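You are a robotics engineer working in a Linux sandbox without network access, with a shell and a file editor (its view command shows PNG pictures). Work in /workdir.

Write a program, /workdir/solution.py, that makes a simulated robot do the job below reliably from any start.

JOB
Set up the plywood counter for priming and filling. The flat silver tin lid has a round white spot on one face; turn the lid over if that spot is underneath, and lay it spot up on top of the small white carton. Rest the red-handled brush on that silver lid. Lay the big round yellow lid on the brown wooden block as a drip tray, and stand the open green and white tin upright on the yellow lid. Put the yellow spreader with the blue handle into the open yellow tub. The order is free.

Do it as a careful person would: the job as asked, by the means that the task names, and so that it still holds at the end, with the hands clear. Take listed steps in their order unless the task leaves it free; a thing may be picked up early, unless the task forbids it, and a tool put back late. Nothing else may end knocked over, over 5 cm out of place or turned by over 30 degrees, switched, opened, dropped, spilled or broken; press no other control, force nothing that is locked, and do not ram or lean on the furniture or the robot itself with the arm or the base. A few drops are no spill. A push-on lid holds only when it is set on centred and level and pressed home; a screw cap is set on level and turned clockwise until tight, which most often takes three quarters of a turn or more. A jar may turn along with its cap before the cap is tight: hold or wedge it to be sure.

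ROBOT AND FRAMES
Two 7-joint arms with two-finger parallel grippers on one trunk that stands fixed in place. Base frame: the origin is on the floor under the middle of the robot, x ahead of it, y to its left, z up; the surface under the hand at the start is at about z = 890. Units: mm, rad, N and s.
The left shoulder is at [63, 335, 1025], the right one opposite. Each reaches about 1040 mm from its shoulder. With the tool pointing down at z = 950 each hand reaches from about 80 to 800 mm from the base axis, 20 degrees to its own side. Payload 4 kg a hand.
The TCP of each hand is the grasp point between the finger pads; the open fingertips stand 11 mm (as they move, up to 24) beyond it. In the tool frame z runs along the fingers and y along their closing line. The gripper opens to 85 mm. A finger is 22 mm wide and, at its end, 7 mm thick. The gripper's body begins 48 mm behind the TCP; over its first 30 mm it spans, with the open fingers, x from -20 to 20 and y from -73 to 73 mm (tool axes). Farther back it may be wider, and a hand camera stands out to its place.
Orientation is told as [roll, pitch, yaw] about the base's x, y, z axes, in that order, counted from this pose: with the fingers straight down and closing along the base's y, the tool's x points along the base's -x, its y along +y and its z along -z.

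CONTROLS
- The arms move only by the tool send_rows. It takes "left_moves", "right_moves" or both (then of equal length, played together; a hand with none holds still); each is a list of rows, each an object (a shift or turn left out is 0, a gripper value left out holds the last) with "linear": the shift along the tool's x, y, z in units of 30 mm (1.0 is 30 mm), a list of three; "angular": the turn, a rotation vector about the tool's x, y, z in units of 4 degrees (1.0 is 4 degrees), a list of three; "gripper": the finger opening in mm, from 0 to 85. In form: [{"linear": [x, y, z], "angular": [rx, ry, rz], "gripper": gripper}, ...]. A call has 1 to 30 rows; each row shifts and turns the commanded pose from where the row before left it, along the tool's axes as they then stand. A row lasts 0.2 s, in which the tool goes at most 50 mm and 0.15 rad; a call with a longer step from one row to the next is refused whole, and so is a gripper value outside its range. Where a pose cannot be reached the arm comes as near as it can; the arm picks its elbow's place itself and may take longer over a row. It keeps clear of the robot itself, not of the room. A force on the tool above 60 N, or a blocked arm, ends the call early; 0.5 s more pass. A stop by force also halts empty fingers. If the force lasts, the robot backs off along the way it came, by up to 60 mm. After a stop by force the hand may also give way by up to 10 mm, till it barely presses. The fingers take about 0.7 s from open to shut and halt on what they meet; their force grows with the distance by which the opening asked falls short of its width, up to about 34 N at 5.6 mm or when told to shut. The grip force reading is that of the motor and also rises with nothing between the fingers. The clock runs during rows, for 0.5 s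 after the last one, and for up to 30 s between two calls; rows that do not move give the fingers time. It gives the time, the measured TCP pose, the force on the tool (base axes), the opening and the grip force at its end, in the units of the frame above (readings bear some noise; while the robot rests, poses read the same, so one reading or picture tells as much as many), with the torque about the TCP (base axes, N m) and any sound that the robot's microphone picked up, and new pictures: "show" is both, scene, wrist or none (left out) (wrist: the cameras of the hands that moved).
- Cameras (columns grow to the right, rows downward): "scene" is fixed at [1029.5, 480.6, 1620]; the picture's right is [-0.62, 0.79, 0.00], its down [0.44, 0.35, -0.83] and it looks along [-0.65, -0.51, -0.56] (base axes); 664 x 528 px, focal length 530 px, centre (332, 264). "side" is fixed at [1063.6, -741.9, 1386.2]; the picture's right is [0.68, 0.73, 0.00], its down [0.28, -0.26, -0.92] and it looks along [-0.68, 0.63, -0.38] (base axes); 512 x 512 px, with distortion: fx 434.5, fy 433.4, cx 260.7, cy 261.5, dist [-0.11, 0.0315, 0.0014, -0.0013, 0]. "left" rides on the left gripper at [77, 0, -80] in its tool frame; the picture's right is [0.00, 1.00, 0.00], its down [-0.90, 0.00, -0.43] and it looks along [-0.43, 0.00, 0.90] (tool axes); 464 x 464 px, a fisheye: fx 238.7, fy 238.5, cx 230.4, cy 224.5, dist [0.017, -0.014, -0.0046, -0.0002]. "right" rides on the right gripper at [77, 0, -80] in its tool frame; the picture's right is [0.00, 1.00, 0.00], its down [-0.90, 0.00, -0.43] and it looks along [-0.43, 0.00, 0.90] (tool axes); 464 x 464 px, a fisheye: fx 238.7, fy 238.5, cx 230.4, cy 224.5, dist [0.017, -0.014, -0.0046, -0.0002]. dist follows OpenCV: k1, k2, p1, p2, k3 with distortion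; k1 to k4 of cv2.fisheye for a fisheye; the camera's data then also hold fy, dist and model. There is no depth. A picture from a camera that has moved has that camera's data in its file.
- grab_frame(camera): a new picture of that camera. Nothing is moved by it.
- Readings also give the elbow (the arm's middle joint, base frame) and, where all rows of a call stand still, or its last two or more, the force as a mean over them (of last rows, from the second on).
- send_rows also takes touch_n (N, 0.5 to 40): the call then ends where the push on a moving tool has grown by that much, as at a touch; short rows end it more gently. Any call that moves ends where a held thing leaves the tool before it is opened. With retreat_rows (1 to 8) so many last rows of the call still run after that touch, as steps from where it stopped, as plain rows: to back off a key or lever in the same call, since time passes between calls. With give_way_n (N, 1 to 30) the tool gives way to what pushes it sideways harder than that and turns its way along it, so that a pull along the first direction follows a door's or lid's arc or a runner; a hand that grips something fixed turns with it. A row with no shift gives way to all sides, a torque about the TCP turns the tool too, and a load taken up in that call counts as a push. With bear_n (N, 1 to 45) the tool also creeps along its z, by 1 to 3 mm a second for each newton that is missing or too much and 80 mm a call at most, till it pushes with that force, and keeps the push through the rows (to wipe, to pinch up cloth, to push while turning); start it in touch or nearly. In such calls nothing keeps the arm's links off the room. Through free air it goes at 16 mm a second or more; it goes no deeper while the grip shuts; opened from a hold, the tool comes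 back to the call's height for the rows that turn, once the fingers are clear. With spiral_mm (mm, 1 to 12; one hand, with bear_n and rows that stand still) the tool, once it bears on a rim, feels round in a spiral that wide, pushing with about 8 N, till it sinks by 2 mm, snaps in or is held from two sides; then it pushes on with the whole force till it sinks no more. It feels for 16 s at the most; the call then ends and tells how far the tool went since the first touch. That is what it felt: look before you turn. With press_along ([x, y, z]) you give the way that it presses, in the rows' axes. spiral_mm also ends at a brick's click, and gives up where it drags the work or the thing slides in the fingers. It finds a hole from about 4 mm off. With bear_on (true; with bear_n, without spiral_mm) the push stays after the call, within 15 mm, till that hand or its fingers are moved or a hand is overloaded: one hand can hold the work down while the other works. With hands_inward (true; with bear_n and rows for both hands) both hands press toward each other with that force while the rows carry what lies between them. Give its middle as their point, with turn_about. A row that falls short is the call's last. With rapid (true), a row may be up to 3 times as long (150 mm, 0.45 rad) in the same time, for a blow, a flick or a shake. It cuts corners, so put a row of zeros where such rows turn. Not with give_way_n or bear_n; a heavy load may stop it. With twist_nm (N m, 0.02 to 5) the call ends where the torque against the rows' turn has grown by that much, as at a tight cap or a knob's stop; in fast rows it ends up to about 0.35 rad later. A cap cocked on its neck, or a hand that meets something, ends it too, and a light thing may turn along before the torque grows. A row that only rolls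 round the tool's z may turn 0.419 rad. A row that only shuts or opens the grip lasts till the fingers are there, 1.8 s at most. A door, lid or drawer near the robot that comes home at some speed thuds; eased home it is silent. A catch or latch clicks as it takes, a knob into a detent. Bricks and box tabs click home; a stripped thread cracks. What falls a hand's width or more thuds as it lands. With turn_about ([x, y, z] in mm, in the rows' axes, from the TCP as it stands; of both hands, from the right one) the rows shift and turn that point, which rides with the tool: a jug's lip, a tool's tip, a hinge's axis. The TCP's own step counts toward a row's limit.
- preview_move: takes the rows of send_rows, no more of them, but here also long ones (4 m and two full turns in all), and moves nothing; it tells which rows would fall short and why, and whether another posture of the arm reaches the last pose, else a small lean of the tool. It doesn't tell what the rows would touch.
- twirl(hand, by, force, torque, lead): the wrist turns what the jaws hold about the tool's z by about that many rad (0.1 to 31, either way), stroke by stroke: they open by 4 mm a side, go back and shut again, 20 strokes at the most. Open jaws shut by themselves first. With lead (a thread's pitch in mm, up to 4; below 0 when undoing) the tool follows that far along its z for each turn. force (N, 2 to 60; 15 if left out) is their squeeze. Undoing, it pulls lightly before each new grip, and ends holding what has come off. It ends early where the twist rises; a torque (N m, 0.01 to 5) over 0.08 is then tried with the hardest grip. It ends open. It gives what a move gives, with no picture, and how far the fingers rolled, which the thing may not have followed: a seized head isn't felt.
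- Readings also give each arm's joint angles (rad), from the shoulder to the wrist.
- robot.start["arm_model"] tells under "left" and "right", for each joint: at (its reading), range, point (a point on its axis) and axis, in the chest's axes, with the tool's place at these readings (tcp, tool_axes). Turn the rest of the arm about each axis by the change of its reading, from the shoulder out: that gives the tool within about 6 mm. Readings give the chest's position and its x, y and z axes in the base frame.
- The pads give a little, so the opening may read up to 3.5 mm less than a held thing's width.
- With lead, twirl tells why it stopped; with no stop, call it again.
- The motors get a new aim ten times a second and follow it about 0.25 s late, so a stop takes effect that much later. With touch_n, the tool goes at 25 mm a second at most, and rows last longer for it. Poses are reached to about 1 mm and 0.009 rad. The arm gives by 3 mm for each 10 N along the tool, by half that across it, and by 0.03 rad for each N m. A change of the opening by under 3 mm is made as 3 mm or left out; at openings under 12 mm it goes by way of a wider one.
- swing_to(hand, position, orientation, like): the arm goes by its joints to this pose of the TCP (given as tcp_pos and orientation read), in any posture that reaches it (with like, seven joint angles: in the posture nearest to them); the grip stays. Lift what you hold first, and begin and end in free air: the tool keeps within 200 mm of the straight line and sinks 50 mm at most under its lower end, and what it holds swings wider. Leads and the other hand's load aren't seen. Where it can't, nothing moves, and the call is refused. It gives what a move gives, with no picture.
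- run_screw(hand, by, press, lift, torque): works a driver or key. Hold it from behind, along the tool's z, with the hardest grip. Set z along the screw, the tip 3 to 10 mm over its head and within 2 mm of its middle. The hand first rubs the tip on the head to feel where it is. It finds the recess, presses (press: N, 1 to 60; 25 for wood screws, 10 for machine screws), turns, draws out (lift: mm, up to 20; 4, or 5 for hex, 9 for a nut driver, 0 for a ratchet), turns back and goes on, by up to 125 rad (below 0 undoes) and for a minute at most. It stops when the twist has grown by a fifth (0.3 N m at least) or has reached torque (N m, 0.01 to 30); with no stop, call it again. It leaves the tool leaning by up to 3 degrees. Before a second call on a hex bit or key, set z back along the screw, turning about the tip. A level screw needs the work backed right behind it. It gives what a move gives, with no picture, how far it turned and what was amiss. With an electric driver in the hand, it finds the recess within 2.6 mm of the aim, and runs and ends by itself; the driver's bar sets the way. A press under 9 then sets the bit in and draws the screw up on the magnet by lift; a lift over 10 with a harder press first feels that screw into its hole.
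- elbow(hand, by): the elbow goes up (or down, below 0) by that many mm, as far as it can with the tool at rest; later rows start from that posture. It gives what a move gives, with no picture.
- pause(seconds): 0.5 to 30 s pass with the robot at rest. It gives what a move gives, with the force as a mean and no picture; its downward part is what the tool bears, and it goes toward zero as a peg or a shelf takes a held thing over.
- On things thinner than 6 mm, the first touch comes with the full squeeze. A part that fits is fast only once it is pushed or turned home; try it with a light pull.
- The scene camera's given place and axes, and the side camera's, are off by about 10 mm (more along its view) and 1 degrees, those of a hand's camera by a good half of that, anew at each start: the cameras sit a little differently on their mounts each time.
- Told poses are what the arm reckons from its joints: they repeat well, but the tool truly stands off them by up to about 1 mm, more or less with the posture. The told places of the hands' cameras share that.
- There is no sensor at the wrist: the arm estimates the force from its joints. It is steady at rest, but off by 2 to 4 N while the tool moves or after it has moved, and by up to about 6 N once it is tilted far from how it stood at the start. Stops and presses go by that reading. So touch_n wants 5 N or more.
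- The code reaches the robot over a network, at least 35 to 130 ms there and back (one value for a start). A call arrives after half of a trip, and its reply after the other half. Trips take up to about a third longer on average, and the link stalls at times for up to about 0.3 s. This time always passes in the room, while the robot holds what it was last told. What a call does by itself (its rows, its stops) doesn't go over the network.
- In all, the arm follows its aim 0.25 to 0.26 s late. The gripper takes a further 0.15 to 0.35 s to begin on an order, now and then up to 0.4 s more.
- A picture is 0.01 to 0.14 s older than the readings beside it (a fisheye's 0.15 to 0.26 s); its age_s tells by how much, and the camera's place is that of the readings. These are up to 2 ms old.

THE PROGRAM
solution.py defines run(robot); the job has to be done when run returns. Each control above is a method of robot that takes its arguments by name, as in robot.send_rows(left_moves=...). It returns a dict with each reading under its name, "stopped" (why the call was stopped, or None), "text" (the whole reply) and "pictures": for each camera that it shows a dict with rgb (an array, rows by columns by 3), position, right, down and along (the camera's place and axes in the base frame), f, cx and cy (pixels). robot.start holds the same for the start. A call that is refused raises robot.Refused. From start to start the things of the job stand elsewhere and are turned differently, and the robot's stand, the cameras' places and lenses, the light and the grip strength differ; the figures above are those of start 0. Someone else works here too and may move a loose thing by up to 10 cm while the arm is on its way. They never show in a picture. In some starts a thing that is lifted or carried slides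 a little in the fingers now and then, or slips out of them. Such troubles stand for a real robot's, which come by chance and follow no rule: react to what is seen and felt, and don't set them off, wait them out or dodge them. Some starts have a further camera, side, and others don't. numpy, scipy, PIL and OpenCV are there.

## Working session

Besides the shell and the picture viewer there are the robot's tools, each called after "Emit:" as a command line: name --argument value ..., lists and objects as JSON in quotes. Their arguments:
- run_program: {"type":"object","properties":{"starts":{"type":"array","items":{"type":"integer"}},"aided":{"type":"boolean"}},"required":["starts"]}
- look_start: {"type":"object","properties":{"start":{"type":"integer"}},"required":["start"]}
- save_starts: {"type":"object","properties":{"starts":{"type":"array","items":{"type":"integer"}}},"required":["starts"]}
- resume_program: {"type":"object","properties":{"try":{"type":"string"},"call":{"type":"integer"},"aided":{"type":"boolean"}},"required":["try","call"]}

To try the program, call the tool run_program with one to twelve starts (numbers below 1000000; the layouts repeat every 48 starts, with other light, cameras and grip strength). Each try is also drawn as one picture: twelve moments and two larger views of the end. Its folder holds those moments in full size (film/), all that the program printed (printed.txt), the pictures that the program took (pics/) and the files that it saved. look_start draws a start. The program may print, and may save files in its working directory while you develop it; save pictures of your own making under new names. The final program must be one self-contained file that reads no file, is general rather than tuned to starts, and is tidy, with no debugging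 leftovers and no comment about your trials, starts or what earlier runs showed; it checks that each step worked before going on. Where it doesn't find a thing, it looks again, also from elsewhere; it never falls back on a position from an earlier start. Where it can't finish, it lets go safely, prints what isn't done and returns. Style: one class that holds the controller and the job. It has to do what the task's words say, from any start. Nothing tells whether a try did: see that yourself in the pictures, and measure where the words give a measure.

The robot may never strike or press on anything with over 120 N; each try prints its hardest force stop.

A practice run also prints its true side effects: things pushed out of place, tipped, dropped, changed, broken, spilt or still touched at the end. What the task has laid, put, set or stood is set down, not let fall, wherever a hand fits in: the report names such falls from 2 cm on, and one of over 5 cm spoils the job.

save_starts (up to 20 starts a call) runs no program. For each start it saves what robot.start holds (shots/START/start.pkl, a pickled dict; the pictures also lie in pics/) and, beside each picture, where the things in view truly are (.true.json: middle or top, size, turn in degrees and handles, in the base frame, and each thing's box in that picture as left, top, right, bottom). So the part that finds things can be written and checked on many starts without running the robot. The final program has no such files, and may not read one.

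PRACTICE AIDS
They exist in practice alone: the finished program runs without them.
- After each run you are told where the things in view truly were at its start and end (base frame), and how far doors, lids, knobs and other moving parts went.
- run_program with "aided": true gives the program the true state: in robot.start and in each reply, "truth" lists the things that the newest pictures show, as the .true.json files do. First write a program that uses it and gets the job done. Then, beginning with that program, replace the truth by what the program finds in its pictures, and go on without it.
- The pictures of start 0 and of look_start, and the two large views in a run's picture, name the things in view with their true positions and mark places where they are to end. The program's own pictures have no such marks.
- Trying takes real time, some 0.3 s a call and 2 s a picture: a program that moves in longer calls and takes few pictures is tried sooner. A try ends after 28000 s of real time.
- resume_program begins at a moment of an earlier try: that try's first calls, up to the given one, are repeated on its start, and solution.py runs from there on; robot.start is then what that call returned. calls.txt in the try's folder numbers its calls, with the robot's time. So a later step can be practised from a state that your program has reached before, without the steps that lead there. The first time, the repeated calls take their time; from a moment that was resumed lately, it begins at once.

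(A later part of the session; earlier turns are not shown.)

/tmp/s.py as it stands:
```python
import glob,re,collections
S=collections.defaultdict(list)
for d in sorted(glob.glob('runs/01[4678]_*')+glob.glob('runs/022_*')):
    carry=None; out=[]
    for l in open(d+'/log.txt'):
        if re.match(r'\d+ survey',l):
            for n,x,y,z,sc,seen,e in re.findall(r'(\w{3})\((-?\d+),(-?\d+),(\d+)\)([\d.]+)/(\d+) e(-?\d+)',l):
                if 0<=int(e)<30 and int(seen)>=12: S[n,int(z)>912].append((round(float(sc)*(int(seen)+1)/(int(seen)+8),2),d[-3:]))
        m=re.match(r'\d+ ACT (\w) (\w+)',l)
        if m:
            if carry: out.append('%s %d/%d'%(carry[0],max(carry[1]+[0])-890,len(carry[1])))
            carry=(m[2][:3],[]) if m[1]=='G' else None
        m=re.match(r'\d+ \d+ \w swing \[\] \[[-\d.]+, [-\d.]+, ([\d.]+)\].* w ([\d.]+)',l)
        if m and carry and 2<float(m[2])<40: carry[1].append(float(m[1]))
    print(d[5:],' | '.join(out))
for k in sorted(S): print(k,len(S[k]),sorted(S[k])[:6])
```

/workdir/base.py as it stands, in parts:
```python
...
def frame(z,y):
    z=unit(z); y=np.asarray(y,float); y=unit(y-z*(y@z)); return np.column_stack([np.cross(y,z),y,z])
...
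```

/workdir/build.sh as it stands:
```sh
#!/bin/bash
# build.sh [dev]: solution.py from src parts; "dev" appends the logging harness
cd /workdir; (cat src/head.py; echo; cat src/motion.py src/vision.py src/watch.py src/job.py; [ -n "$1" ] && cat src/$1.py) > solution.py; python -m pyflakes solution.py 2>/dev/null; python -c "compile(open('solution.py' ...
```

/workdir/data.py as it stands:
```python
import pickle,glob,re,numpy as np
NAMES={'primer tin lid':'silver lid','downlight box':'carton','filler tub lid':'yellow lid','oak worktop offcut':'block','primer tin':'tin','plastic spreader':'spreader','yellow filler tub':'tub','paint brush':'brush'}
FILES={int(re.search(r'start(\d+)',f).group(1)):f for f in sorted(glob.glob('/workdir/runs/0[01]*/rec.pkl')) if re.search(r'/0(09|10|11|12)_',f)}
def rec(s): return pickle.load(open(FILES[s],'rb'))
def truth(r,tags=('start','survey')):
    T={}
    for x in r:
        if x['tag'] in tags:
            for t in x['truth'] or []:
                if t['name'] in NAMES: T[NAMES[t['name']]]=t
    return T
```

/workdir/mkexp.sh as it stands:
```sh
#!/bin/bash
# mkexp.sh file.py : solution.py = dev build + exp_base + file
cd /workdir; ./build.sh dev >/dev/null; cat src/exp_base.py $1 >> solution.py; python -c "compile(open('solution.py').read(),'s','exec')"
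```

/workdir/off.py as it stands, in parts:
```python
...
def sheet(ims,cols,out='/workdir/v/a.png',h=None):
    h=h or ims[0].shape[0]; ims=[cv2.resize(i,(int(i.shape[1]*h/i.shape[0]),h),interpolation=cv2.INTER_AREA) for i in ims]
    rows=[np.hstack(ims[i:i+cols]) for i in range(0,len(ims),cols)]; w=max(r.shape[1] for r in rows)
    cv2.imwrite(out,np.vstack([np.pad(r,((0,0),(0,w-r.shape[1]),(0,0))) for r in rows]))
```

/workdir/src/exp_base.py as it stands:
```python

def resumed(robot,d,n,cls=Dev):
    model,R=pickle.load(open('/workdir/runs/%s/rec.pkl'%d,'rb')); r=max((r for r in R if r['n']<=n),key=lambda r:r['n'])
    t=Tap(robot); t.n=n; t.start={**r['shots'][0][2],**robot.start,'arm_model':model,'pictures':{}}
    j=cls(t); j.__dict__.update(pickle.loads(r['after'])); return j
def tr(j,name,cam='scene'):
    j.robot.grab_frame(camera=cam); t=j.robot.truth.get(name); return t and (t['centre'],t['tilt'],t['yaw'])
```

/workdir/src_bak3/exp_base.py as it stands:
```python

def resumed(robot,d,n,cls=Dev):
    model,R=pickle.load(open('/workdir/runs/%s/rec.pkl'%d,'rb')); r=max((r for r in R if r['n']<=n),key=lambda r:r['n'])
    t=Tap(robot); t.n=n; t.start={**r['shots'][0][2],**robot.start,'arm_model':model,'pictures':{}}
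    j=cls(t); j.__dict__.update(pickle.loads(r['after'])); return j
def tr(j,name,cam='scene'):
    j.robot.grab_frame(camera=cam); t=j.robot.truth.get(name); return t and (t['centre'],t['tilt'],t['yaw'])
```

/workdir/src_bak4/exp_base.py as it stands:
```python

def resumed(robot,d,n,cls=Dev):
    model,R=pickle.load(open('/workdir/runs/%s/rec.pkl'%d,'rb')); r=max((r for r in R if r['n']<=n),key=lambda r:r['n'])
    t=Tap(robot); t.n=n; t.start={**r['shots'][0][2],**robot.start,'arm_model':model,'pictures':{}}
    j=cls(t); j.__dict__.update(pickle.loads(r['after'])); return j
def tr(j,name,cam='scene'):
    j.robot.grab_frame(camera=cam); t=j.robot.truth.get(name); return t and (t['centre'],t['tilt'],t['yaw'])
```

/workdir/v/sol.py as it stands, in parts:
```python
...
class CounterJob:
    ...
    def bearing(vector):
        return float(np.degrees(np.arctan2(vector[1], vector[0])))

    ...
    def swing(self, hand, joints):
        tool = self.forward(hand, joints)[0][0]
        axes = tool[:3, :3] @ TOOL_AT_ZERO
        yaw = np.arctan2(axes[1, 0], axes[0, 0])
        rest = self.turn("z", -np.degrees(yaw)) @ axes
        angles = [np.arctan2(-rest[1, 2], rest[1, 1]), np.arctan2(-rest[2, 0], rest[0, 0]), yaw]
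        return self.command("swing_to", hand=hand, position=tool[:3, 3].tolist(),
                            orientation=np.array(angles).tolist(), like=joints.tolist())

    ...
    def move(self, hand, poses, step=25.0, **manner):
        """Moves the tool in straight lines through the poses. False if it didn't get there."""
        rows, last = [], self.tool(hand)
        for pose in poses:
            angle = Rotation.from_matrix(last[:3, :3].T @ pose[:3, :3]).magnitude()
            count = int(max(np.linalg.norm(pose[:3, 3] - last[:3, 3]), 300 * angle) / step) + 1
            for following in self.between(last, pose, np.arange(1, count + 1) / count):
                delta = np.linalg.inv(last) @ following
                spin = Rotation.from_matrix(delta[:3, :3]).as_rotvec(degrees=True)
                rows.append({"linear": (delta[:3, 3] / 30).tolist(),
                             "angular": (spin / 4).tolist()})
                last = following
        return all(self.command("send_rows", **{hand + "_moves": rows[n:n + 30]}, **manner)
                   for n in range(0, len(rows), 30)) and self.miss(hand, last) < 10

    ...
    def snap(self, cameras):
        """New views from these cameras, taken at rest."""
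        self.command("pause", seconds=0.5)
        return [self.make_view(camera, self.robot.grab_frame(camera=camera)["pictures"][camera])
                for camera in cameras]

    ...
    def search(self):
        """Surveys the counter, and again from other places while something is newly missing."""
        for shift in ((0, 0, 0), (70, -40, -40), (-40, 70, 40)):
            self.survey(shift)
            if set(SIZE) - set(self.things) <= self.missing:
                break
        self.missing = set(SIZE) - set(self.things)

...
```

Emit:
run_program --starts '[336,337,338,339,340,343,344,345,347,348,349,350]'

```text
start 336: the program ran to its end; ended at 467 s after 319 calls; force stops 0; side effects: none; picture: runs/037_start336/film.png
truly, at the start (base frame, mm): primer tin lid middle [360.0, 173.0, 894.0], turned -12.0 degrees; downlight box middle [390.0, 318.0, 945.0], turned -12.0 degrees; filler tub lid middle [310.0, -100.0, 906.0], turned -90.0 degrees; oak worktop offcut middle [579.0, -48.0, 903.0], turned 100.0 degrees; primer tin middle [628.0, 254.0, 925.0], turned -137.0 degrees; plastic spreader middle [673.0, -356.0, 898.0], turned 177.0 degrees; yellow filler tub middle [457.0, -387.0, 979.0], turned -75.0 degrees; paint brush middle [282.0, -430.0, 896.0], turned 101.0 degrees
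truly, at the end (base frame, mm): primer tin lid middle [390.0, 316.0, 1004.0], turned -153.0 degrees; downlight box middle [391.0, 321.0, 945.0], turned -10.0 degrees; filler tub lid middle [585.0, -48.0, 933.0], turned -106.0 degrees; oak worktop offcut middle [579.0, -48.0, 903.0], turned 100.0 degrees; primer tin middle [585.0, -47.0, 973.0], turned -95.0 degrees; yellow filler tub middle [457.0, -387.0, 979.0], turned -75.0 degrees; paint brush middle [392.0, 304.0, 1015.0], turned 106.0 degrees
truly, parts that move: peninsula top drawer slides from 0 (shut) to 410 (open) mm: 0 at the start, 0 to 0 on the way, 0 at the end

start 337: the program ran to its end; ended at 443 s after 312 calls; force stops 0; side effects: none; picture: runs/037_start337/film.png
truly, at the start (base frame, mm): primer tin lid middle [532.0, 98.0, 894.0], turned 25.0 degrees; downlight box middle [474.0, 219.0, 945.0], turned 25.0 degrees; filler tub lid middle [410.0, -100.0, 906.0], turned -90.0 degrees; oak worktop offcut middle [791.0, -7.0, 903.0], turned -151.0 degrees; primer tin middle [808.0, 249.0, 925.0], turned 179.0 degrees; plastic spreader middle [717.0, -209.0, 898.0], turned 5.0 degrees; yellow filler tub middle [750.0, -433.0, 979.0], turned -26.0 degrees; paint brush middle [488.0, -402.0, 896.0], turned 3.0 degrees
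truly, at the end (base frame, mm): primer tin lid middle [472.0, 205.0, 1004.0], turned -179.0 degrees; downlight box middle [474.0, 218.0, 945.0], turned 25.0 degrees; filler tub lid middle [796.0, -10.0, 934.0], turned -64.0 degrees; oak worktop offcut middle [791.0, -7.0, 903.0], turned -151.0 degrees; primer tin middle [792.0, -9.0, 973.0], turned 152.0 degrees; yellow filler tub middle [750.0, -433.0, 979.0], turned -26.0 degrees; paint brush middle [467.0, 200.0, 1015.0], turned 60.0 degrees
truly, parts that move: peninsula top drawer slides from 0 (shut) to 410 (open) mm: 0 at the start, 0 to 0 on the way, 0 at the end; peninsula middle drawer slides from 0 (shut) to 410 (open) mm: 0 at the start, 0 to 0 on the way, 0 at the end

start 338: the program ran to its end; ended at 1702 s after 1119 calls; force stops 0; side effects: none; picture: runs/037_start338/film.png
truly, at the start (base frame, mm): primer tin lid middle [539.0, 226.0, 894.0], turned 59.0 degrees; downlight box middle [425.0, 296.0, 945.0], turned 58.0 degrees; filler tub lid middle [460.0, -50.0, 906.0], turned -90.0 degrees; oak worktop offcut middle [732.0, 55.0, 903.0], turned -174.0 degrees; primer tin middle [808.0, 265.0, 925.0], turned -140.0 degrees; plastic spreader middle [749.0, -144.0, 898.0], turned -162.0 degrees; yellow filler tub middle [723.0, -341.0, 979.0], turned -99.0 degrees; paint brush middle [454.0, -378.0, 896.0], turned 105.0 degrees
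truly, at the end (base frame, mm): 
truly, parts that move: peninsula top drawer slides from 0 (shut) to 410 (open) mm: 0 at the start, 0 to 0 on the way, 0 at the end; peninsula middle drawer slides from 0 (shut) to 410 (open) mm: 0 at the start, 0 to 0 on the way, 0 at the end
Not done: the yellow lid is not in its place at the block.
Not done: the tin is not in its place at the yellow lid.
Not done: the silver lid is not in its place at the carton.
Not done: the brush is not in its place at the silver lid.

start 339: the program ran to its end; ended at 512 s after 322 calls; force stops 0; side effects: none; picture: runs/037_start339/film.png
truly, at the start (base frame, mm): primer tin lid middle [623.0, 229.0, 894.0], turned 77.0 degrees; downlight box middle [496.0, 234.0, 945.0], turned 82.0 degrees; filler tub lid middle [410.0, -50.0, 906.0], turned -90.0 degrees; oak worktop offcut middle [742.0, 121.0, 903.0], turned 131.0 degrees; primer tin middle [812.0, 356.0, 925.0], turned 87.0 degrees; plastic spreader middle [676.0, -122.0, 898.0], turned 115.0 degrees; yellow filler tub middle [697.0, -366.0, 979.0], turned -75.0 degrees; paint brush middle [517.0, -287.0, 896.0], turned 87.0 degrees
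truly, at the end (base frame, mm): primer tin lid middle [500.0, 220.0, 1004.0], turned 143.0 degrees; downlight box middle [496.0, 233.0, 945.0], turned 82.0 degrees; filler tub lid middle [748.0, 126.0, 933.0], turned -36.0 degrees; oak worktop offcut middle [742.0, 121.0, 903.0], turned 131.0 degrees; primer tin middle [747.0, 122.0, 973.0], turned 58.0 degrees; yellow filler tub middle [697.0, -366.0, 979.0], turned -75.0 degrees; paint brush middle [504.0, 222.0, 1015.0], turned -165.0 degrees
truly, parts that move: peninsula top drawer slides from 0 (shut) to 410 (open) mm: 0 at the start, 0 to 0 on the way, 0 at the end; peninsula middle drawer slides from 0 (shut) to 410 (open) mm: 0 at the start, 0 to 0 on the way, 0 at the end

start 340: the program ran to its end; ended at 506 s after 327 calls; force stops 0; side effects: none; picture: runs/037_start340/film.png
truly, at the start (base frame, mm): primer tin lid middle [368.0, 94.0, 905.0], turned -35.0 degrees; downlight box middle [444.0, 204.0, 945.0], turned -34.0 degrees; filler tub lid middle [360.0, -51.0, 907.0], turned -90.0 degrees; oak worktop offcut middle [730.0, 60.0, 903.0], turned -2.0 degrees; primer tin middle [827.0, 287.0, 925.0], turned 31.0 degrees; plastic spreader middle [688.0, -133.0, 898.0], turned 27.0 degrees; yellow filler tub middle [568.0, -346.0, 979.0], turned -119.0 degrees; paint brush middle [324.0, -385.0, 896.0], turned 42.0 degrees
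truly, at the end (base frame, mm): primer tin lid middle [443.0, 201.0, 1004.0], turned -155.0 degrees; downlight box middle [444.0, 204.0, 945.0], turned -34.0 degrees; filler tub lid middle [742.0, 64.0, 933.0], turned -72.0 degrees; oak worktop offcut middle [730.0, 60.0, 903.0], turned -2.0 degrees; primer tin middle [723.0, 81.0, 973.0], turned 1.0 degrees; yellow filler tub middle [568.0, -346.0, 979.0], turned -119.0 degrees; paint brush middle [449.0, 207.0, 1015.0], turned -150.0 degrees
truly, parts that move: peninsula top drawer slides from 0 (shut) to 410 (open) mm: 0 at the start, 0 to 0 on the way, 0 at the end; peninsula middle drawer slides from 0 (shut) to 410 (open) mm: 0 at the start, 0 to 0 on the way, 0 at the end

start 343: the program ran to its end; ended at 448 s after 297 calls; force stops 0; side effects: none; picture: runs/037_start343/film.png
truly, at the start (base frame, mm): primer tin lid middle [515.0, 203.0, 894.0], turned 19.0 degrees; downlight box middle [471.0, 329.0, 945.0], turned 19.0 degrees; filler tub lid middle [510.0, -50.0, 906.0], turned -90.0 degrees; oak worktop offcut middle [790.0, 6.0, 903.0], turned -93.0 degrees; primer tin middle [804.0, 353.0, 925.0], turned -164.0 degrees; plastic spreader middle [712.0, -170.0, 898.0], turned 0.0 degrees; yellow filler tub middle [706.0, -347.0, 979.0], turned -52.0 degrees; paint brush middle [452.0, -352.0, 896.0], turned 137.0 degrees
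truly, at the end (base frame, mm): primer tin lid middle [470.0, 339.0, 1004.0], turned 72.0 degrees; downlight box middle [471.0, 330.0, 945.0], turned 19.0 degrees; filler tub lid middle [792.0, 1.0, 933.0], turned -58.0 degrees; oak worktop offcut middle [790.0, 6.0, 903.0], turned -93.0 degrees; primer tin middle [793.0, 2.0, 973.0], turned 151.0 degrees; yellow filler tub middle [706.0, -347.0, 979.0], turned -52.0 degrees; paint brush middle [472.0, 348.0, 1015.0], turned -105.0 degrees
truly, parts that move: peninsula top drawer slides from 0 (shut) to 410 (open) mm: 0 at the start, 0 to 0 on the way, 0 at the end; peninsula middle drawer slides from 0 (shut) to 410 (open) mm: 0 at the start, 0 to 0 on the way, 0 at the end

start 344: the program ran to its end; ended at 471 s after 328 calls; force stops 0; side effects: none; picture: runs/037_start344/film.png
truly, at the start (base frame, mm): primer tin lid middle [867.0, 148.0, 894.0], turned 92.0 degrees; downlight box middle [733.0, 144.0, 945.0], turned 92.0 degrees; filler tub lid middle [410.0, -100.0, 906.0], turned -90.0 degrees; oak worktop offcut middle [777.0, -13.0, 903.0], turned 4.0 degrees; primer tin middle [645.0, 318.0, 925.0], turned 105.0 degrees; plastic spreader middle [660.0, -184.0, 898.0], turned 12.0 degrees; yellow filler tub middle [603.0, -377.0, 979.0], turned 8.0 degrees; paint brush middle [374.0, -419.0, 896.0], turned 56.0 degrees
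truly, at the end (base frame, mm): primer tin lid middle [737.0, 132.0, 1004.0], turned 123.0 degrees; downlight box middle [734.0, 142.0, 945.0], turned 92.0 degrees; filler tub lid middle [781.0, -12.0, 933.0], turned -50.0 degrees; oak worktop offcut middle [777.0, -13.0, 903.0], turned 4.0 degrees; primer tin middle [760.0, -4.0, 973.0], turned 33.0 degrees; yellow filler tub middle [603.0, -377.0, 979.0], turned 8.0 degrees; paint brush middle [746.0, 137.0, 1015.0], turned -150.0 degrees
truly, parts that move: peninsula top drawer slides from 0 (shut) to 410 (open) mm: 0 at the start, 0 to 0 on the way, 0 at the end; peninsula middle drawer slides from 0 (shut) to 410 (open) mm: 0 at the start, 0 to 0 on the way, 0 at the end

start 345: the program ran to its end; ended at 605 s after 366 calls; force stops 0; side effects: none; picture: runs/037_start345/film.png
truly, at the start (base frame, mm): primer tin lid middle [553.0, 262.0, 916.0], turned 115.0 degrees; downlight box middle [461.0, 221.0, 945.0], turned 114.0 degrees; filler tub lid middle [410.0, -100.0, 906.0], turned -90.0 degrees; oak worktop offcut middle [730.0, 130.0, 903.0], turned -28.0 degrees; primer tin middle [639.0, 319.0, 925.0], turned -8.0 degrees; plastic spreader middle [797.0, -292.0, 898.0], turned 152.0 degrees; yellow filler tub middle [581.0, -334.0, 979.0], turned -105.0 degrees; paint brush middle [378.0, -309.0, 896.0], turned 58.0 degrees
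truly, at the end (base frame, mm): primer tin lid middle [463.0, 215.0, 1004.0], turned 99.0 degrees; downlight box middle [461.0, 221.0, 945.0], turned 114.0 degrees; filler tub lid middle [735.0, 130.0, 933.0], turned -34.0 degrees; oak worktop offcut middle [730.0, 130.0, 903.0], turned -28.0 degrees; primer tin middle [735.0, 129.0, 973.0], turned 23.0 degrees; yellow filler tub middle [581.0, -334.0, 979.0], turned -105.0 degrees; paint brush middle [467.0, 217.0, 1015.0], turned -165.0 degrees
truly, parts that move: peninsula top drawer slides from 0 (shut) to 410 (open) mm: 0 at the start, 0 to 0 on the way, 0 at the end; peninsula middle drawer slides from 0 (shut) to 410 (open) mm: 0 at the start, 0 to 0 on the way, 0 at the end

start 347: the program ran to its end; ended at 579 s after 426 calls; force stops 0; side effects: oak sample was pushed out of place; picture: runs/037_start347/film.png
truly, at the start (base frame, mm): primer tin lid middle [390.0, 309.0, 894.0], turned -70.0 degrees; downlight box middle [513.0, 355.0, 945.0], turned -70.0 degrees; filler tub lid middle [460.0, -50.0, 906.0], turned -90.0 degrees; oak worktop offcut middle [692.0, -20.0, 903.0], turned -2.0 degrees; primer tin middle [667.0, 352.0, 925.0], turned 18.0 degrees; plastic spreader middle [867.0, -207.0, 898.0], turned 155.0 degrees; yellow filler tub middle [624.0, -322.0, 979.0], turned 15.0 degrees; paint brush middle [415.0, -320.0, 896.0], turned -115.0 degrees
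truly, at the end (base frame, mm): primer tin lid middle [519.0, 347.0, 1004.0], turned -74.0 degrees; downlight box middle [513.0, 354.0, 945.0], turned -70.0 degrees; filler tub lid middle [873.0, -41.0, 933.0], turned -63.0 degrees; oak worktop offcut middle [872.0, -25.0, 903.0], turned 2.0 degrees; primer tin middle [862.0, -21.0, 973.0], turned -51.0 degrees; yellow filler tub middle [624.0, -322.0, 979.0], turned 15.0 degrees; paint brush middle [515.0, 353.0, 1015.0], turned -90.0 degrees
truly, parts that move: peninsula top drawer slides from 0 (shut) to 410 (open) mm: 0 at the start, 0 to 0 on the way, 0 at the end; peninsula middle drawer slides from 0 (shut) to 410 (open) mm: 0 at the start, 0 to 0 on the way, 0 at the end
The silver lid has slipped while it was carried.

start 348: the program ran to its end; ended at 417 s after 280 calls; force stops 0; side effects: none; picture: runs/037_start348/film.png
truly, at the start (base frame, mm): primer tin lid middle [541.0, 335.0, 894.0], turned 138.0 degrees; downlight box middle [451.0, 236.0, 945.0], turned 138.0 degrees; filler tub lid middle [460.0, -50.0, 906.0], turned -90.0 degrees; oak worktop offcut middle [721.0, 119.0, 903.0], turned -51.0 degrees; primer tin middle [941.0, 326.0, 925.0], turned -118.0 degrees; plastic spreader middle [731.0, -151.0, 898.0], turned -77.0 degrees; yellow filler tub middle [635.0, -356.0, 979.0], turned -96.0 degrees; paint brush middle [437.0, -265.0, 896.0], turned 57.0 degrees
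truly, at the end (base frame, mm): primer tin lid middle [452.0, 226.0, 1004.0], turned 69.0 degrees; downlight box middle [451.0, 236.0, 945.0], turned 138.0 degrees; filler tub lid middle [731.0, 124.0, 933.0], turned -46.0 degrees; oak worktop offcut middle [721.0, 119.0, 903.0], turned -51.0 degrees; primer tin middle [727.0, 120.0, 973.0], turned -136.0 degrees; yellow filler tub middle [635.0, -356.0, 979.0], turned -96.0 degrees; paint brush middle [458.0, 229.0, 1015.0], turned -165.0 degrees
truly, parts that move: peninsula top drawer slides from 0 (shut) to 410 (open) mm: 0 at the start, 0 to 0 on the way, 0 at the end

start 349: the program ran to its end; ended at 727 s after 507 calls; force stops 0; side effects: none; picture: runs/037_start349/film.png
truly, at the start (base frame, mm): primer tin lid middle [794.0, -40.0, 894.0], turned 112.0 degrees; downlight box middle [668.0, -1.0, 945.0], turned 83.0 degrees; filler tub lid middle [460.0, -50.0, 906.0], turned -90.0 degrees; oak worktop offcut middle [889.0, 79.0, 903.0], turned -25.0 degrees; primer tin middle [758.0, 302.0, 925.0], turned -62.0 degrees; plastic spreader middle [806.0, -295.0, 898.0], turned 8.0 degrees; yellow filler tub middle [610.0, -378.0, 979.0], turned -90.0 degrees; paint brush middle [426.0, -313.0, 896.0], turned -77.0 degrees
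truly, at the end (base frame, mm): primer tin lid middle [668.0, -21.0, 1004.0], turned 162.0 degrees; downlight box middle [669.0, -3.0, 945.0], turned 83.0 degrees; filler tub lid middle [898.0, 70.0, 933.0], turned -126.0 degrees; oak worktop offcut middle [889.0, 79.0, 903.0], turned -25.0 degrees; primer tin middle [893.0, 73.0, 973.0], turned -101.0 degrees; yellow filler tub middle [610.0, -378.0, 979.0], turned -90.0 degrees; paint brush middle [658.0, -18.0, 1015.0], turned -45.0 degrees
truly, parts that move: peninsula top drawer slides from 0 (shut) to 410 (open) mm: 0 at the start, 0 to 0 on the way, 0 at the end; peninsula middle drawer slides from 0 (shut) to 410 (open) mm: 0 at the start, 0 to 0 on the way, 0 at the end
The brush has slipped while it was carried.

start 350: the program ran to its end; ended at 418 s after 282 calls; force stops 0; side effects: none; picture: runs/037_start350/film.png
truly, at the start (base frame, mm): primer tin lid middle [536.0, 314.0, 894.0], turned 131.0 degrees; downlight box middle [435.0, 226.0, 945.0], turned 131.0 degrees; filler tub lid middle [410.0, -100.0, 906.0], turned -90.0 degrees; oak worktop offcut middle [816.0, 17.0, 903.0], turned 47.0 degrees; primer tin middle [726.0, 237.0, 925.0], turned -42.0 degrees; plastic spreader middle [615.0, -95.0, 898.0], turned -91.0 degrees; yellow filler tub middle [678.0, -333.0, 979.0], turned 150.0 degrees; paint brush middle [364.0, -323.0, 896.0], turned 72.0 degrees
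truly, at the end (base frame, mm): primer tin lid middle [435.0, 221.0, 1004.0], turned 64.0 degrees; downlight box middle [435.0, 226.0, 945.0], turned 131.0 degrees; filler tub lid middle [822.0, 14.0, 933.0], turned -64.0 degrees; oak worktop offcut middle [816.0, 17.0, 903.0], turned 47.0 degrees; primer tin middle [821.0, 13.0, 973.0], turned -54.0 degrees; yellow filler tub middle [678.0, -333.0, 979.0], turned 150.0 degrees; paint brush middle [438.0, 221.0, 1015.0], turned -167.0 degrees
truly, parts that move: peninsula top drawer slides from 0 (shut) to 410 (open) mm: 0 at the start, 0 to 0 on the way, 0 at the end; peninsula middle drawer slides from 0 (shut) to 410 (open) mm: 0 at the start, 0 to 0 on the way, 0 at the end
```

View /workdir/runs/037_start338/film.png

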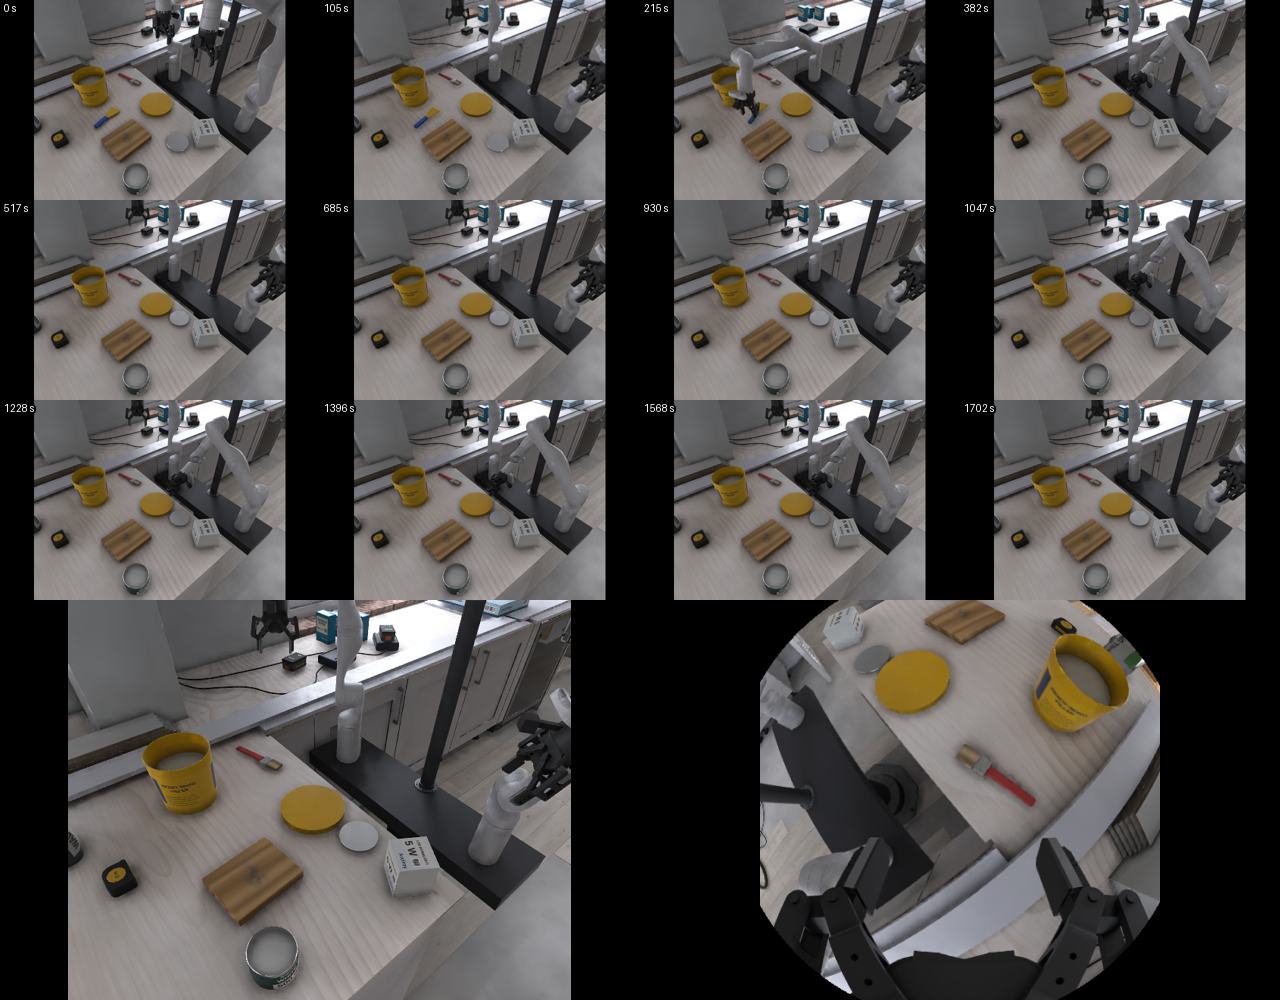

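View /workdir/runs/037_start347/film.png

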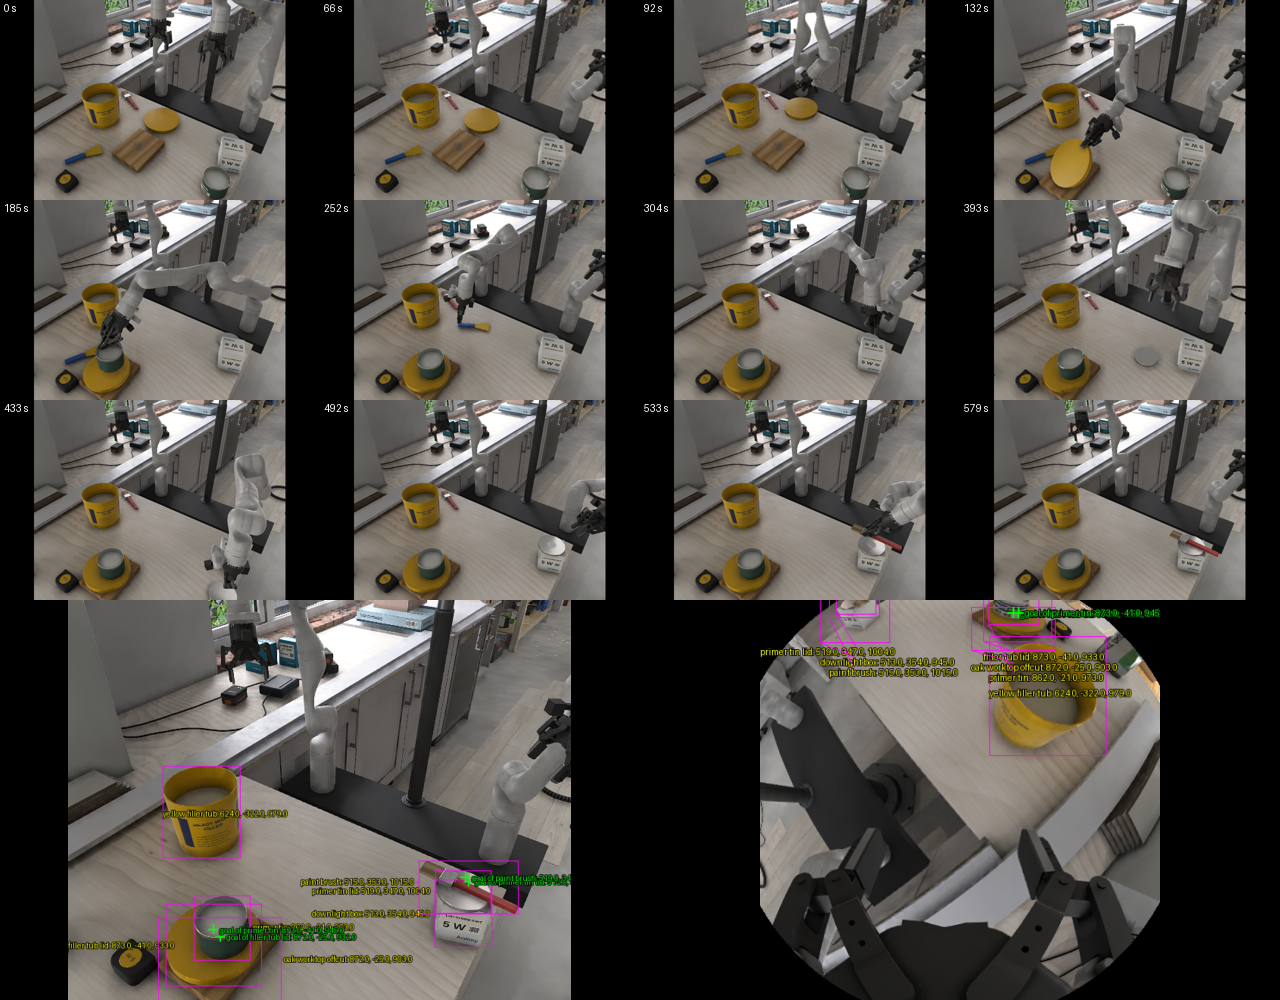

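```bash
cd /workdir; awk '{printf "%s ", $4}' runs/037_start338/calls.txt | sed 's/grab_frame/g/g; s/swing_to/w/g; s/send_rows/R/g; s/pause/p/g; s/ //g' | cut -c1-700; echo; awk '{printf "%s ", $4}' runs/037_start347/calls.txt | sed 's/grab_frame/g/g; s/swing_to/w/g; s/send_rows/R/g; s/pause/p/g; s/ //g'
```

```text
pgwpgwpgwwpgpgwpgwpgwwpgpggRwwwwwwwwwwwpggggRRRRRRpgwwwwwpgwpgwwpgpgwwpgwpgwwpgpggRwwpggggRRRRwpggggRRRRpggggRwwwpggggRRRRwpggggRRRRpggggRwwwpggggRRRRwwwwwwwpggggRRRRpggggRwwRwwpggggRRRRpggggRwwRwwwwwwwwwpggggRRRRRRpgwwwwwwwpgwpgwwpgpgwwpgwpgwwpgpggRwwwwwwwwpggggRRRRRRpgwwwwwwwwpgwpgwwpgpgwwpgwpgwwpgpggRwwwwwpggggRRRRRRpgwwwwwwwpgwpgwwpgpgwwpgwpgwwpgpggRwwwwwwwwwpggggRRRRRRpgwwwwwwwwwwpgwpgwwpgpgwwpgwpgwwpgpggRwwwwwwwpggggRRRRRRpgwwwwpgwpgwwpgpgwwpgwpgwwpgpggRwwwwwwwwwwpggggRRRRRRpgwwwpgwpgwwpgpgwwpgwpgwwpgpggRwwwwwpggggRRRRRRpgwwwwwwpgwpgwwpgpgwwpgwpgwwpgpggRwwwwwwwwwwpggggRRRRRRpgwwwpgwpgwwpgpgwwpgwpgwwpgpggRwwwwwwwwwpggggRRRRRRpgwwwwwwwwpgwpgwwpgpgwwpgwpgwwpgpggRwwwwwwpggggRRRRRRpgwwwwwww

pgwpgwpgwwpgpgwpgwpgwwpgpggRwwpggggRRRRpggggRwwwwwwwwwwpggggRRRRRwwwwwwwwpggggwwwpggggwpggggRRRRRpggggRwwRwwpggggRRRRwwwwwpggggRRRRpggggRwwwRwwpggggRRRRwwwwwwpggggRRRRpggggRwwwwpggggRRRRwwwwwwwpggggRRRRpggggRwwwwwwwwwpggggRRRRpggggRwwwwwwwwwwpggggRRRRRwwwwwwRRRpgwwwpgwpgwwpgpgwwpgwpgwwpgpggRwwpggggRRRRpggggRwwwwwwwwwwpggggRRRRRwwwwwwwwwpggggRRRRRpggggRwwwwwwwwpggggRRRRwwwwwwpggggwpggggRRRRpggggRpgwpgwpgwwpgpgwwpgwpgwwpgpgg
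```

```bash
cd /workdir && sed -n 52,100p runs/037_start347/calls.txt | tr '\n' ';'; echo; ls runs/037_start347/pics | grep png | sed -n 20,60p | tr '\n' ' '; python - <<'EOF'
import cv2,glob,numpy as np,sys
sys.path.insert(0,'.')
from off import sheet
fs=[f for f in sorted(glob.glob('runs/037_start347/pics/*.png')) if 55<=int(f.split('/')[-1][:3])<=112 and 'left' not in f]
ims=[]
for f in fs:
    im=cv2.imread(f); cv2.putText(im,f.split('/')[-1],(5,25),0,.9,(0,255,0),2); ims.append(cv2.resize(im,(420,360)))
sheet(ims,3); print(len(ims))
EOF
```

```text
52 97.2 s swing_to;53 98.4 s swing_to;54 99.7 s swing_to;55 100.7 s swing_to;56 101.7 s pause;57 101.8 s grab_frame;58 101.8 s grab_frame;59 101.9 s grab_frame;60 101.9 s grab_frame;61 103.3 s send_rows;62 106.6 s send_rows;63 108.2 s send_rows;64 111.1 s send_rows;65 112.5 s send_rows;66 114.0 s swing_to;67 115.0 s swing_to;68 115.9 s swing_to;69 116.9 s swing_to;70 117.8 s swing_to;71 118.8 s swing_to;72 119.9 s swing_to;73 121.2 s swing_to;74 122.3 s pause;75 122.3 s grab_frame;76 122.4 s grab_frame;77 122.4 s grab_frame;78 122.5 s grab_frame;79 124.6 s swing_to;80 126.2 s swing_to;81 127.4 s swing_to;82 128.4 s pause;83 128.4 s grab_frame;84 128.5 s grab_frame;85 128.6 s grab_frame;86 128.6 s grab_frame;87 130.8 s swing_to;88 131.8 s pause;89 131.9 s grab_frame;90 132.0 s grab_frame;91 132.0 s grab_frame;92 132.1 s grab_frame;93 133.4 s send_rows;94 137.2 s send_rows;95 138.9 s send_rows;96 145.5 s send_rows;97 146.6 s send_rows;98 147.7 s pause;99 147.7 s grab_frame;100 147.8 s grab_frame;
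051_right.png 052_left.png 053_side.png 069_scene.png 070_right.png 071_left.png 072_side.png 090_scene.png 091_right.png 092_left.png 093_side.png 098_scene.png 099_right.png 100_left.png 101_side.png 104_scene.png 105_right.png 106_left.png 107_side.png 116_scene.png 117_right.png 118_left.png 119_side.png 129_scene.png 130_right.png 131_left.png 132_side.png 144_scene.png 145_right.png 146_left.png 147_side.png 154_scene.png 155_right.png 156_left.png 157_side.png 167_scene.png 168_right.png 169_left.png 170_side.png 183_scene.png 184_right.png 12
```

View /workdir/v/a.png

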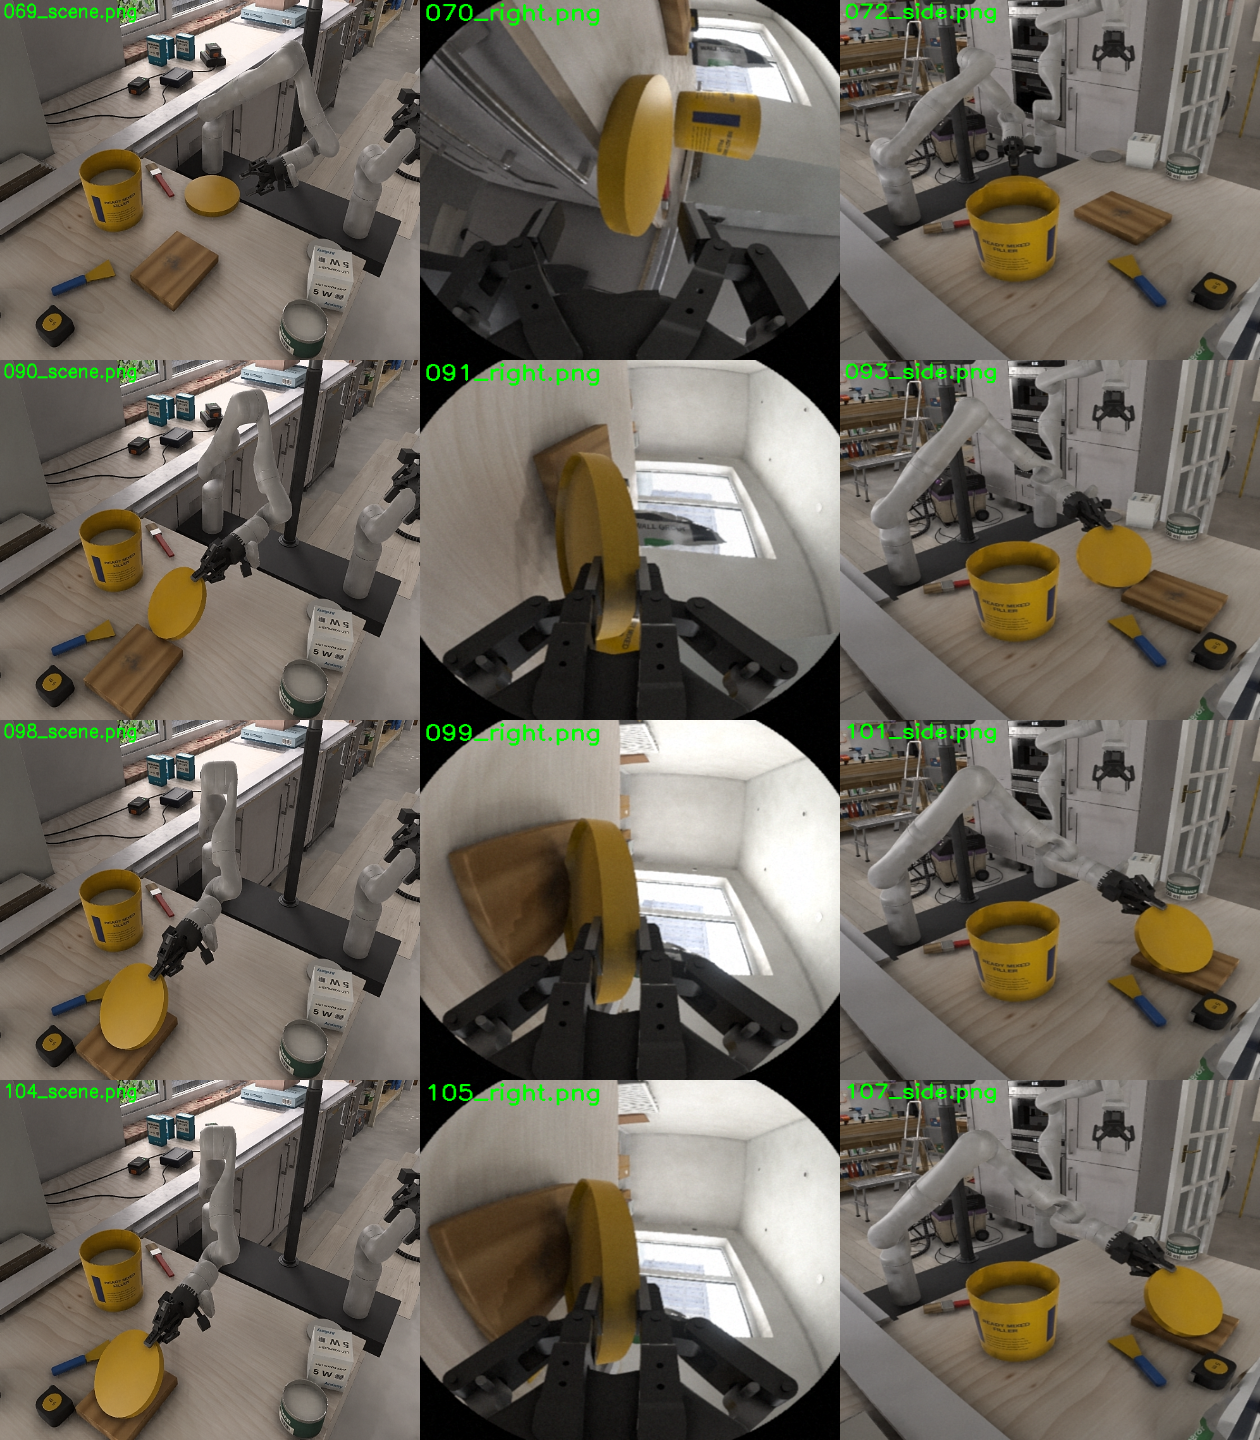

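```bash
cd /workdir && cat > e1.py <<'EOF'
def run(robot):
    if robot.start['t']>1:
        s=robot.start; print({k:s[k] for k in ('t','right_tcp_pos','right_orientation','right_width','right_finger_force','right_contact_force','right_moment')})
        T={}
        for c in ('scene','side','right'):
            for t in robot.grab_frame(camera=c).get('truth') or []: T[t['name']]=t
        for n in ('filler tub lid','oak worktop offcut'): print(n,T.get(n) and {k:T[n][k] for k in ('centre','tilt','yaw')})
        return
    j=Dev(Tap(robot)); j.search(); print(j.counter.frame[:3,3],j.bearing(j.counter.frame[:3,0]),j.counter.span)
    pickle.dump((robot.start['arm_model'],j.rec),open('rec.pkl','wb'))
EOF
./mkexp.sh e1.py
```

```text
(no output)
```

Emit:
resume_program --try "037_start347" --call 65 --aided true

```text
start 347: the program ran to its end; ended at 113 s after 3 calls; force stops 0; side effects: yellow tub/cap is still touched; picture: runs/038_start347/film.png
truly, at the start (base frame, mm): primer tin lid middle [390.0, 309.0, 894.0], turned -70.0 degrees; downlight box middle [513.0, 355.0, 945.0], turned -70.0 degrees; filler tub lid middle [460.0, -50.0, 906.0], turned -90.0 degrees; oak worktop offcut middle [692.0, -20.0, 903.0], turned -2.0 degrees; primer tin middle [667.0, 352.0, 925.0], turned 18.0 degrees; plastic spreader middle [867.0, -207.0, 898.0], turned 155.0 degrees; yellow filler tub middle [624.0, -322.0, 979.0], turned 15.0 degrees; paint brush middle [415.0, -320.0, 896.0], turned -115.0 degrees
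truly, at the end (base frame, mm): primer tin lid middle [390.0, 309.0, 894.0], turned -70.0 degrees; downlight box middle [513.0, 355.0, 945.0], turned -70.0 degrees; filler tub lid middle [382.0, -118.0, 965.0], turned -93.0 degrees; oak worktop offcut middle [692.0, -20.0, 903.0], turned -2.0 degrees; primer tin middle [667.0, 352.0, 925.0], turned 18.0 degrees; plastic spreader middle [867.0, -207.0, 898.0], turned 155.0 degrees; yellow filler tub middle [624.0, -322.0, 979.0], turned 15.0 degrees; paint brush middle [415.0, -320.0, 896.0], turned -115.0 degrees; peninsula top drawer middle [566.0, -25.0, 788.0], slid to 0.0 (shut 0.0, open 410.0)
truly, parts that move: peninsula top drawer slides from 0 (shut) to 410 (open) mm: 0 at the start, 0 to 0 on the way, 0 at the end; peninsula middle drawer slides from 0 (shut) to 410 (open) mm: 0 at the start, 0 to 0 on the way, 0 at the end
{'t': 112.5, 'right_tcp_pos': [314.1, -62.5, 998.4], 'right_orientation': [1.22, -0.003, -2.271], 'right_width': 19.9, 'right_finger_force': 28.3, 'right_contact_force': [-1.1, 0.6, -2.8], 'right_moment': [0.0, -0.3, 0.31]}
filler tub lid {'centre': [382.0, -118.0, 965.0], 'tilt': 24, 'yaw': -93.0}
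oak worktop offcut {'centre': [692.0, -20.0, 903.0], 'tilt': 0, 'yaw': -2.0}
```

Emit:
resume_program --try "037_start347" --call 68 --aided true

```text
start 347: the program ran to its end; ended at 116 s after 3 calls; force stops 0; side effects: yellow tub/cap is still touched; picture: runs/039_start347/film.png
truly, at the start (base frame, mm): primer tin lid middle [390.0, 309.0, 894.0], turned -70.0 degrees; downlight box middle [513.0, 355.0, 945.0], turned -70.0 degrees; filler tub lid middle [460.0, -50.0, 906.0], turned -90.0 degrees; oak worktop offcut middle [692.0, -20.0, 903.0], turned -2.0 degrees; primer tin middle [667.0, 352.0, 925.0], turned 18.0 degrees; plastic spreader middle [867.0, -207.0, 898.0], turned 155.0 degrees; yellow filler tub middle [624.0, -322.0, 979.0], turned 15.0 degrees; paint brush middle [415.0, -320.0, 896.0], turned -115.0 degrees
truly, at the end (base frame, mm): primer tin lid middle [390.0, 309.0, 894.0], turned -70.0 degrees; downlight box middle [513.0, 355.0, 945.0], turned -70.0 degrees; filler tub lid middle [474.0, -53.0, 957.0], turned -91.0 degrees; oak worktop offcut middle [692.0, -20.0, 903.0], turned -2.0 degrees; primer tin middle [667.0, 352.0, 925.0], turned 18.0 degrees; plastic spreader middle [867.0, -207.0, 898.0], turned 155.0 degrees; yellow filler tub middle [624.0, -322.0, 979.0], turned 15.0 degrees; paint brush middle [415.0, -320.0, 896.0], turned -115.0 degrees; peninsula top drawer middle [566.0, -25.0, 788.0], slid to 0.0 (shut 0.0, open 410.0)
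truly, parts that move: peninsula top drawer slides from 0 (shut) to 410 (open) mm: 0 at the start, 0 to 0 on the way, 0 at the end
{'t': 115.9, 'right_tcp_pos': [403.4, -13.0, 1011.8], 'right_orientation': [1.284, 0.096, -2.101], 'right_width': 19.1, 'right_finger_force': 28.3, 'right_contact_force': [-0.9, 1.6, -1.6], 'right_moment': [-0.05, -0.2, 0.14]}
filler tub lid {'centre': [474.0, -53.0, 957.0], 'tilt': 39, 'yaw': -91.0}
oak worktop offcut {'centre': [692.0, -20.0, 903.0], 'tilt': 0, 'yaw': -2.0}
```

Emit:
resume_program --try "037_start347" --call 71 --aided true

```text
start 347: the program ran to its end; ended at 119 s after 3 calls; force stops 0; side effects: yellow tub/cap is still touched; picture: runs/040_start347/film.png
truly, at the start (base frame, mm): primer tin lid middle [390.0, 309.0, 894.0], turned -70.0 degrees; downlight box middle [513.0, 355.0, 945.0], turned -70.0 degrees; filler tub lid middle [460.0, -50.0, 906.0], turned -90.0 degrees; oak worktop offcut middle [692.0, -20.0, 903.0], turned -2.0 degrees; primer tin middle [667.0, 352.0, 925.0], turned 18.0 degrees; plastic spreader middle [867.0, -207.0, 898.0], turned 155.0 degrees; yellow filler tub middle [624.0, -322.0, 979.0], turned 15.0 degrees; paint brush middle [415.0, -320.0, 896.0], turned -115.0 degrees
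truly, at the end (base frame, mm): primer tin lid middle [390.0, 309.0, 894.0], turned -70.0 degrees; downlight box middle [513.0, 355.0, 945.0], turned -70.0 degrees; filler tub lid middle [535.0, -24.0, 969.0], turned -89.0 degrees; oak worktop offcut middle [713.0, -19.0, 903.0], turned 0.0 degrees; primer tin middle [667.0, 352.0, 925.0], turned 18.0 degrees; plastic spreader middle [867.0, -207.0, 898.0], turned 155.0 degrees; yellow filler tub middle [624.0, -322.0, 979.0], turned 15.0 degrees; paint brush middle [415.0, -320.0, 896.0], turned -115.0 degrees; peninsula top drawer middle [566.0, -25.0, 788.0], slid to 0.0 (shut 0.0, open 410.0)
truly, parts that move: peninsula top drawer slides from 0 (shut) to 410 (open) mm: 0 at the start, 0 to 0 on the way, 0 at the end
{'t': 118.7, 'right_tcp_pos': [464.9, 13.4, 1022.9], 'right_orientation': [1.34, 0.113, -1.983], 'right_width': 19.1, 'right_finger_force': 28.3, 'right_contact_force': [-2.6, -1.5, -0.9], 'right_moment': [0.1, -0.24, 0.48]}
filler tub lid {'centre': [535.0, -24.0, 969.0], 'tilt': 39, 'yaw': -89.0}
oak worktop offcut {'centre': [713.0, -19.0, 903.0], 'tilt': 0, 'yaw': 0.0}
```

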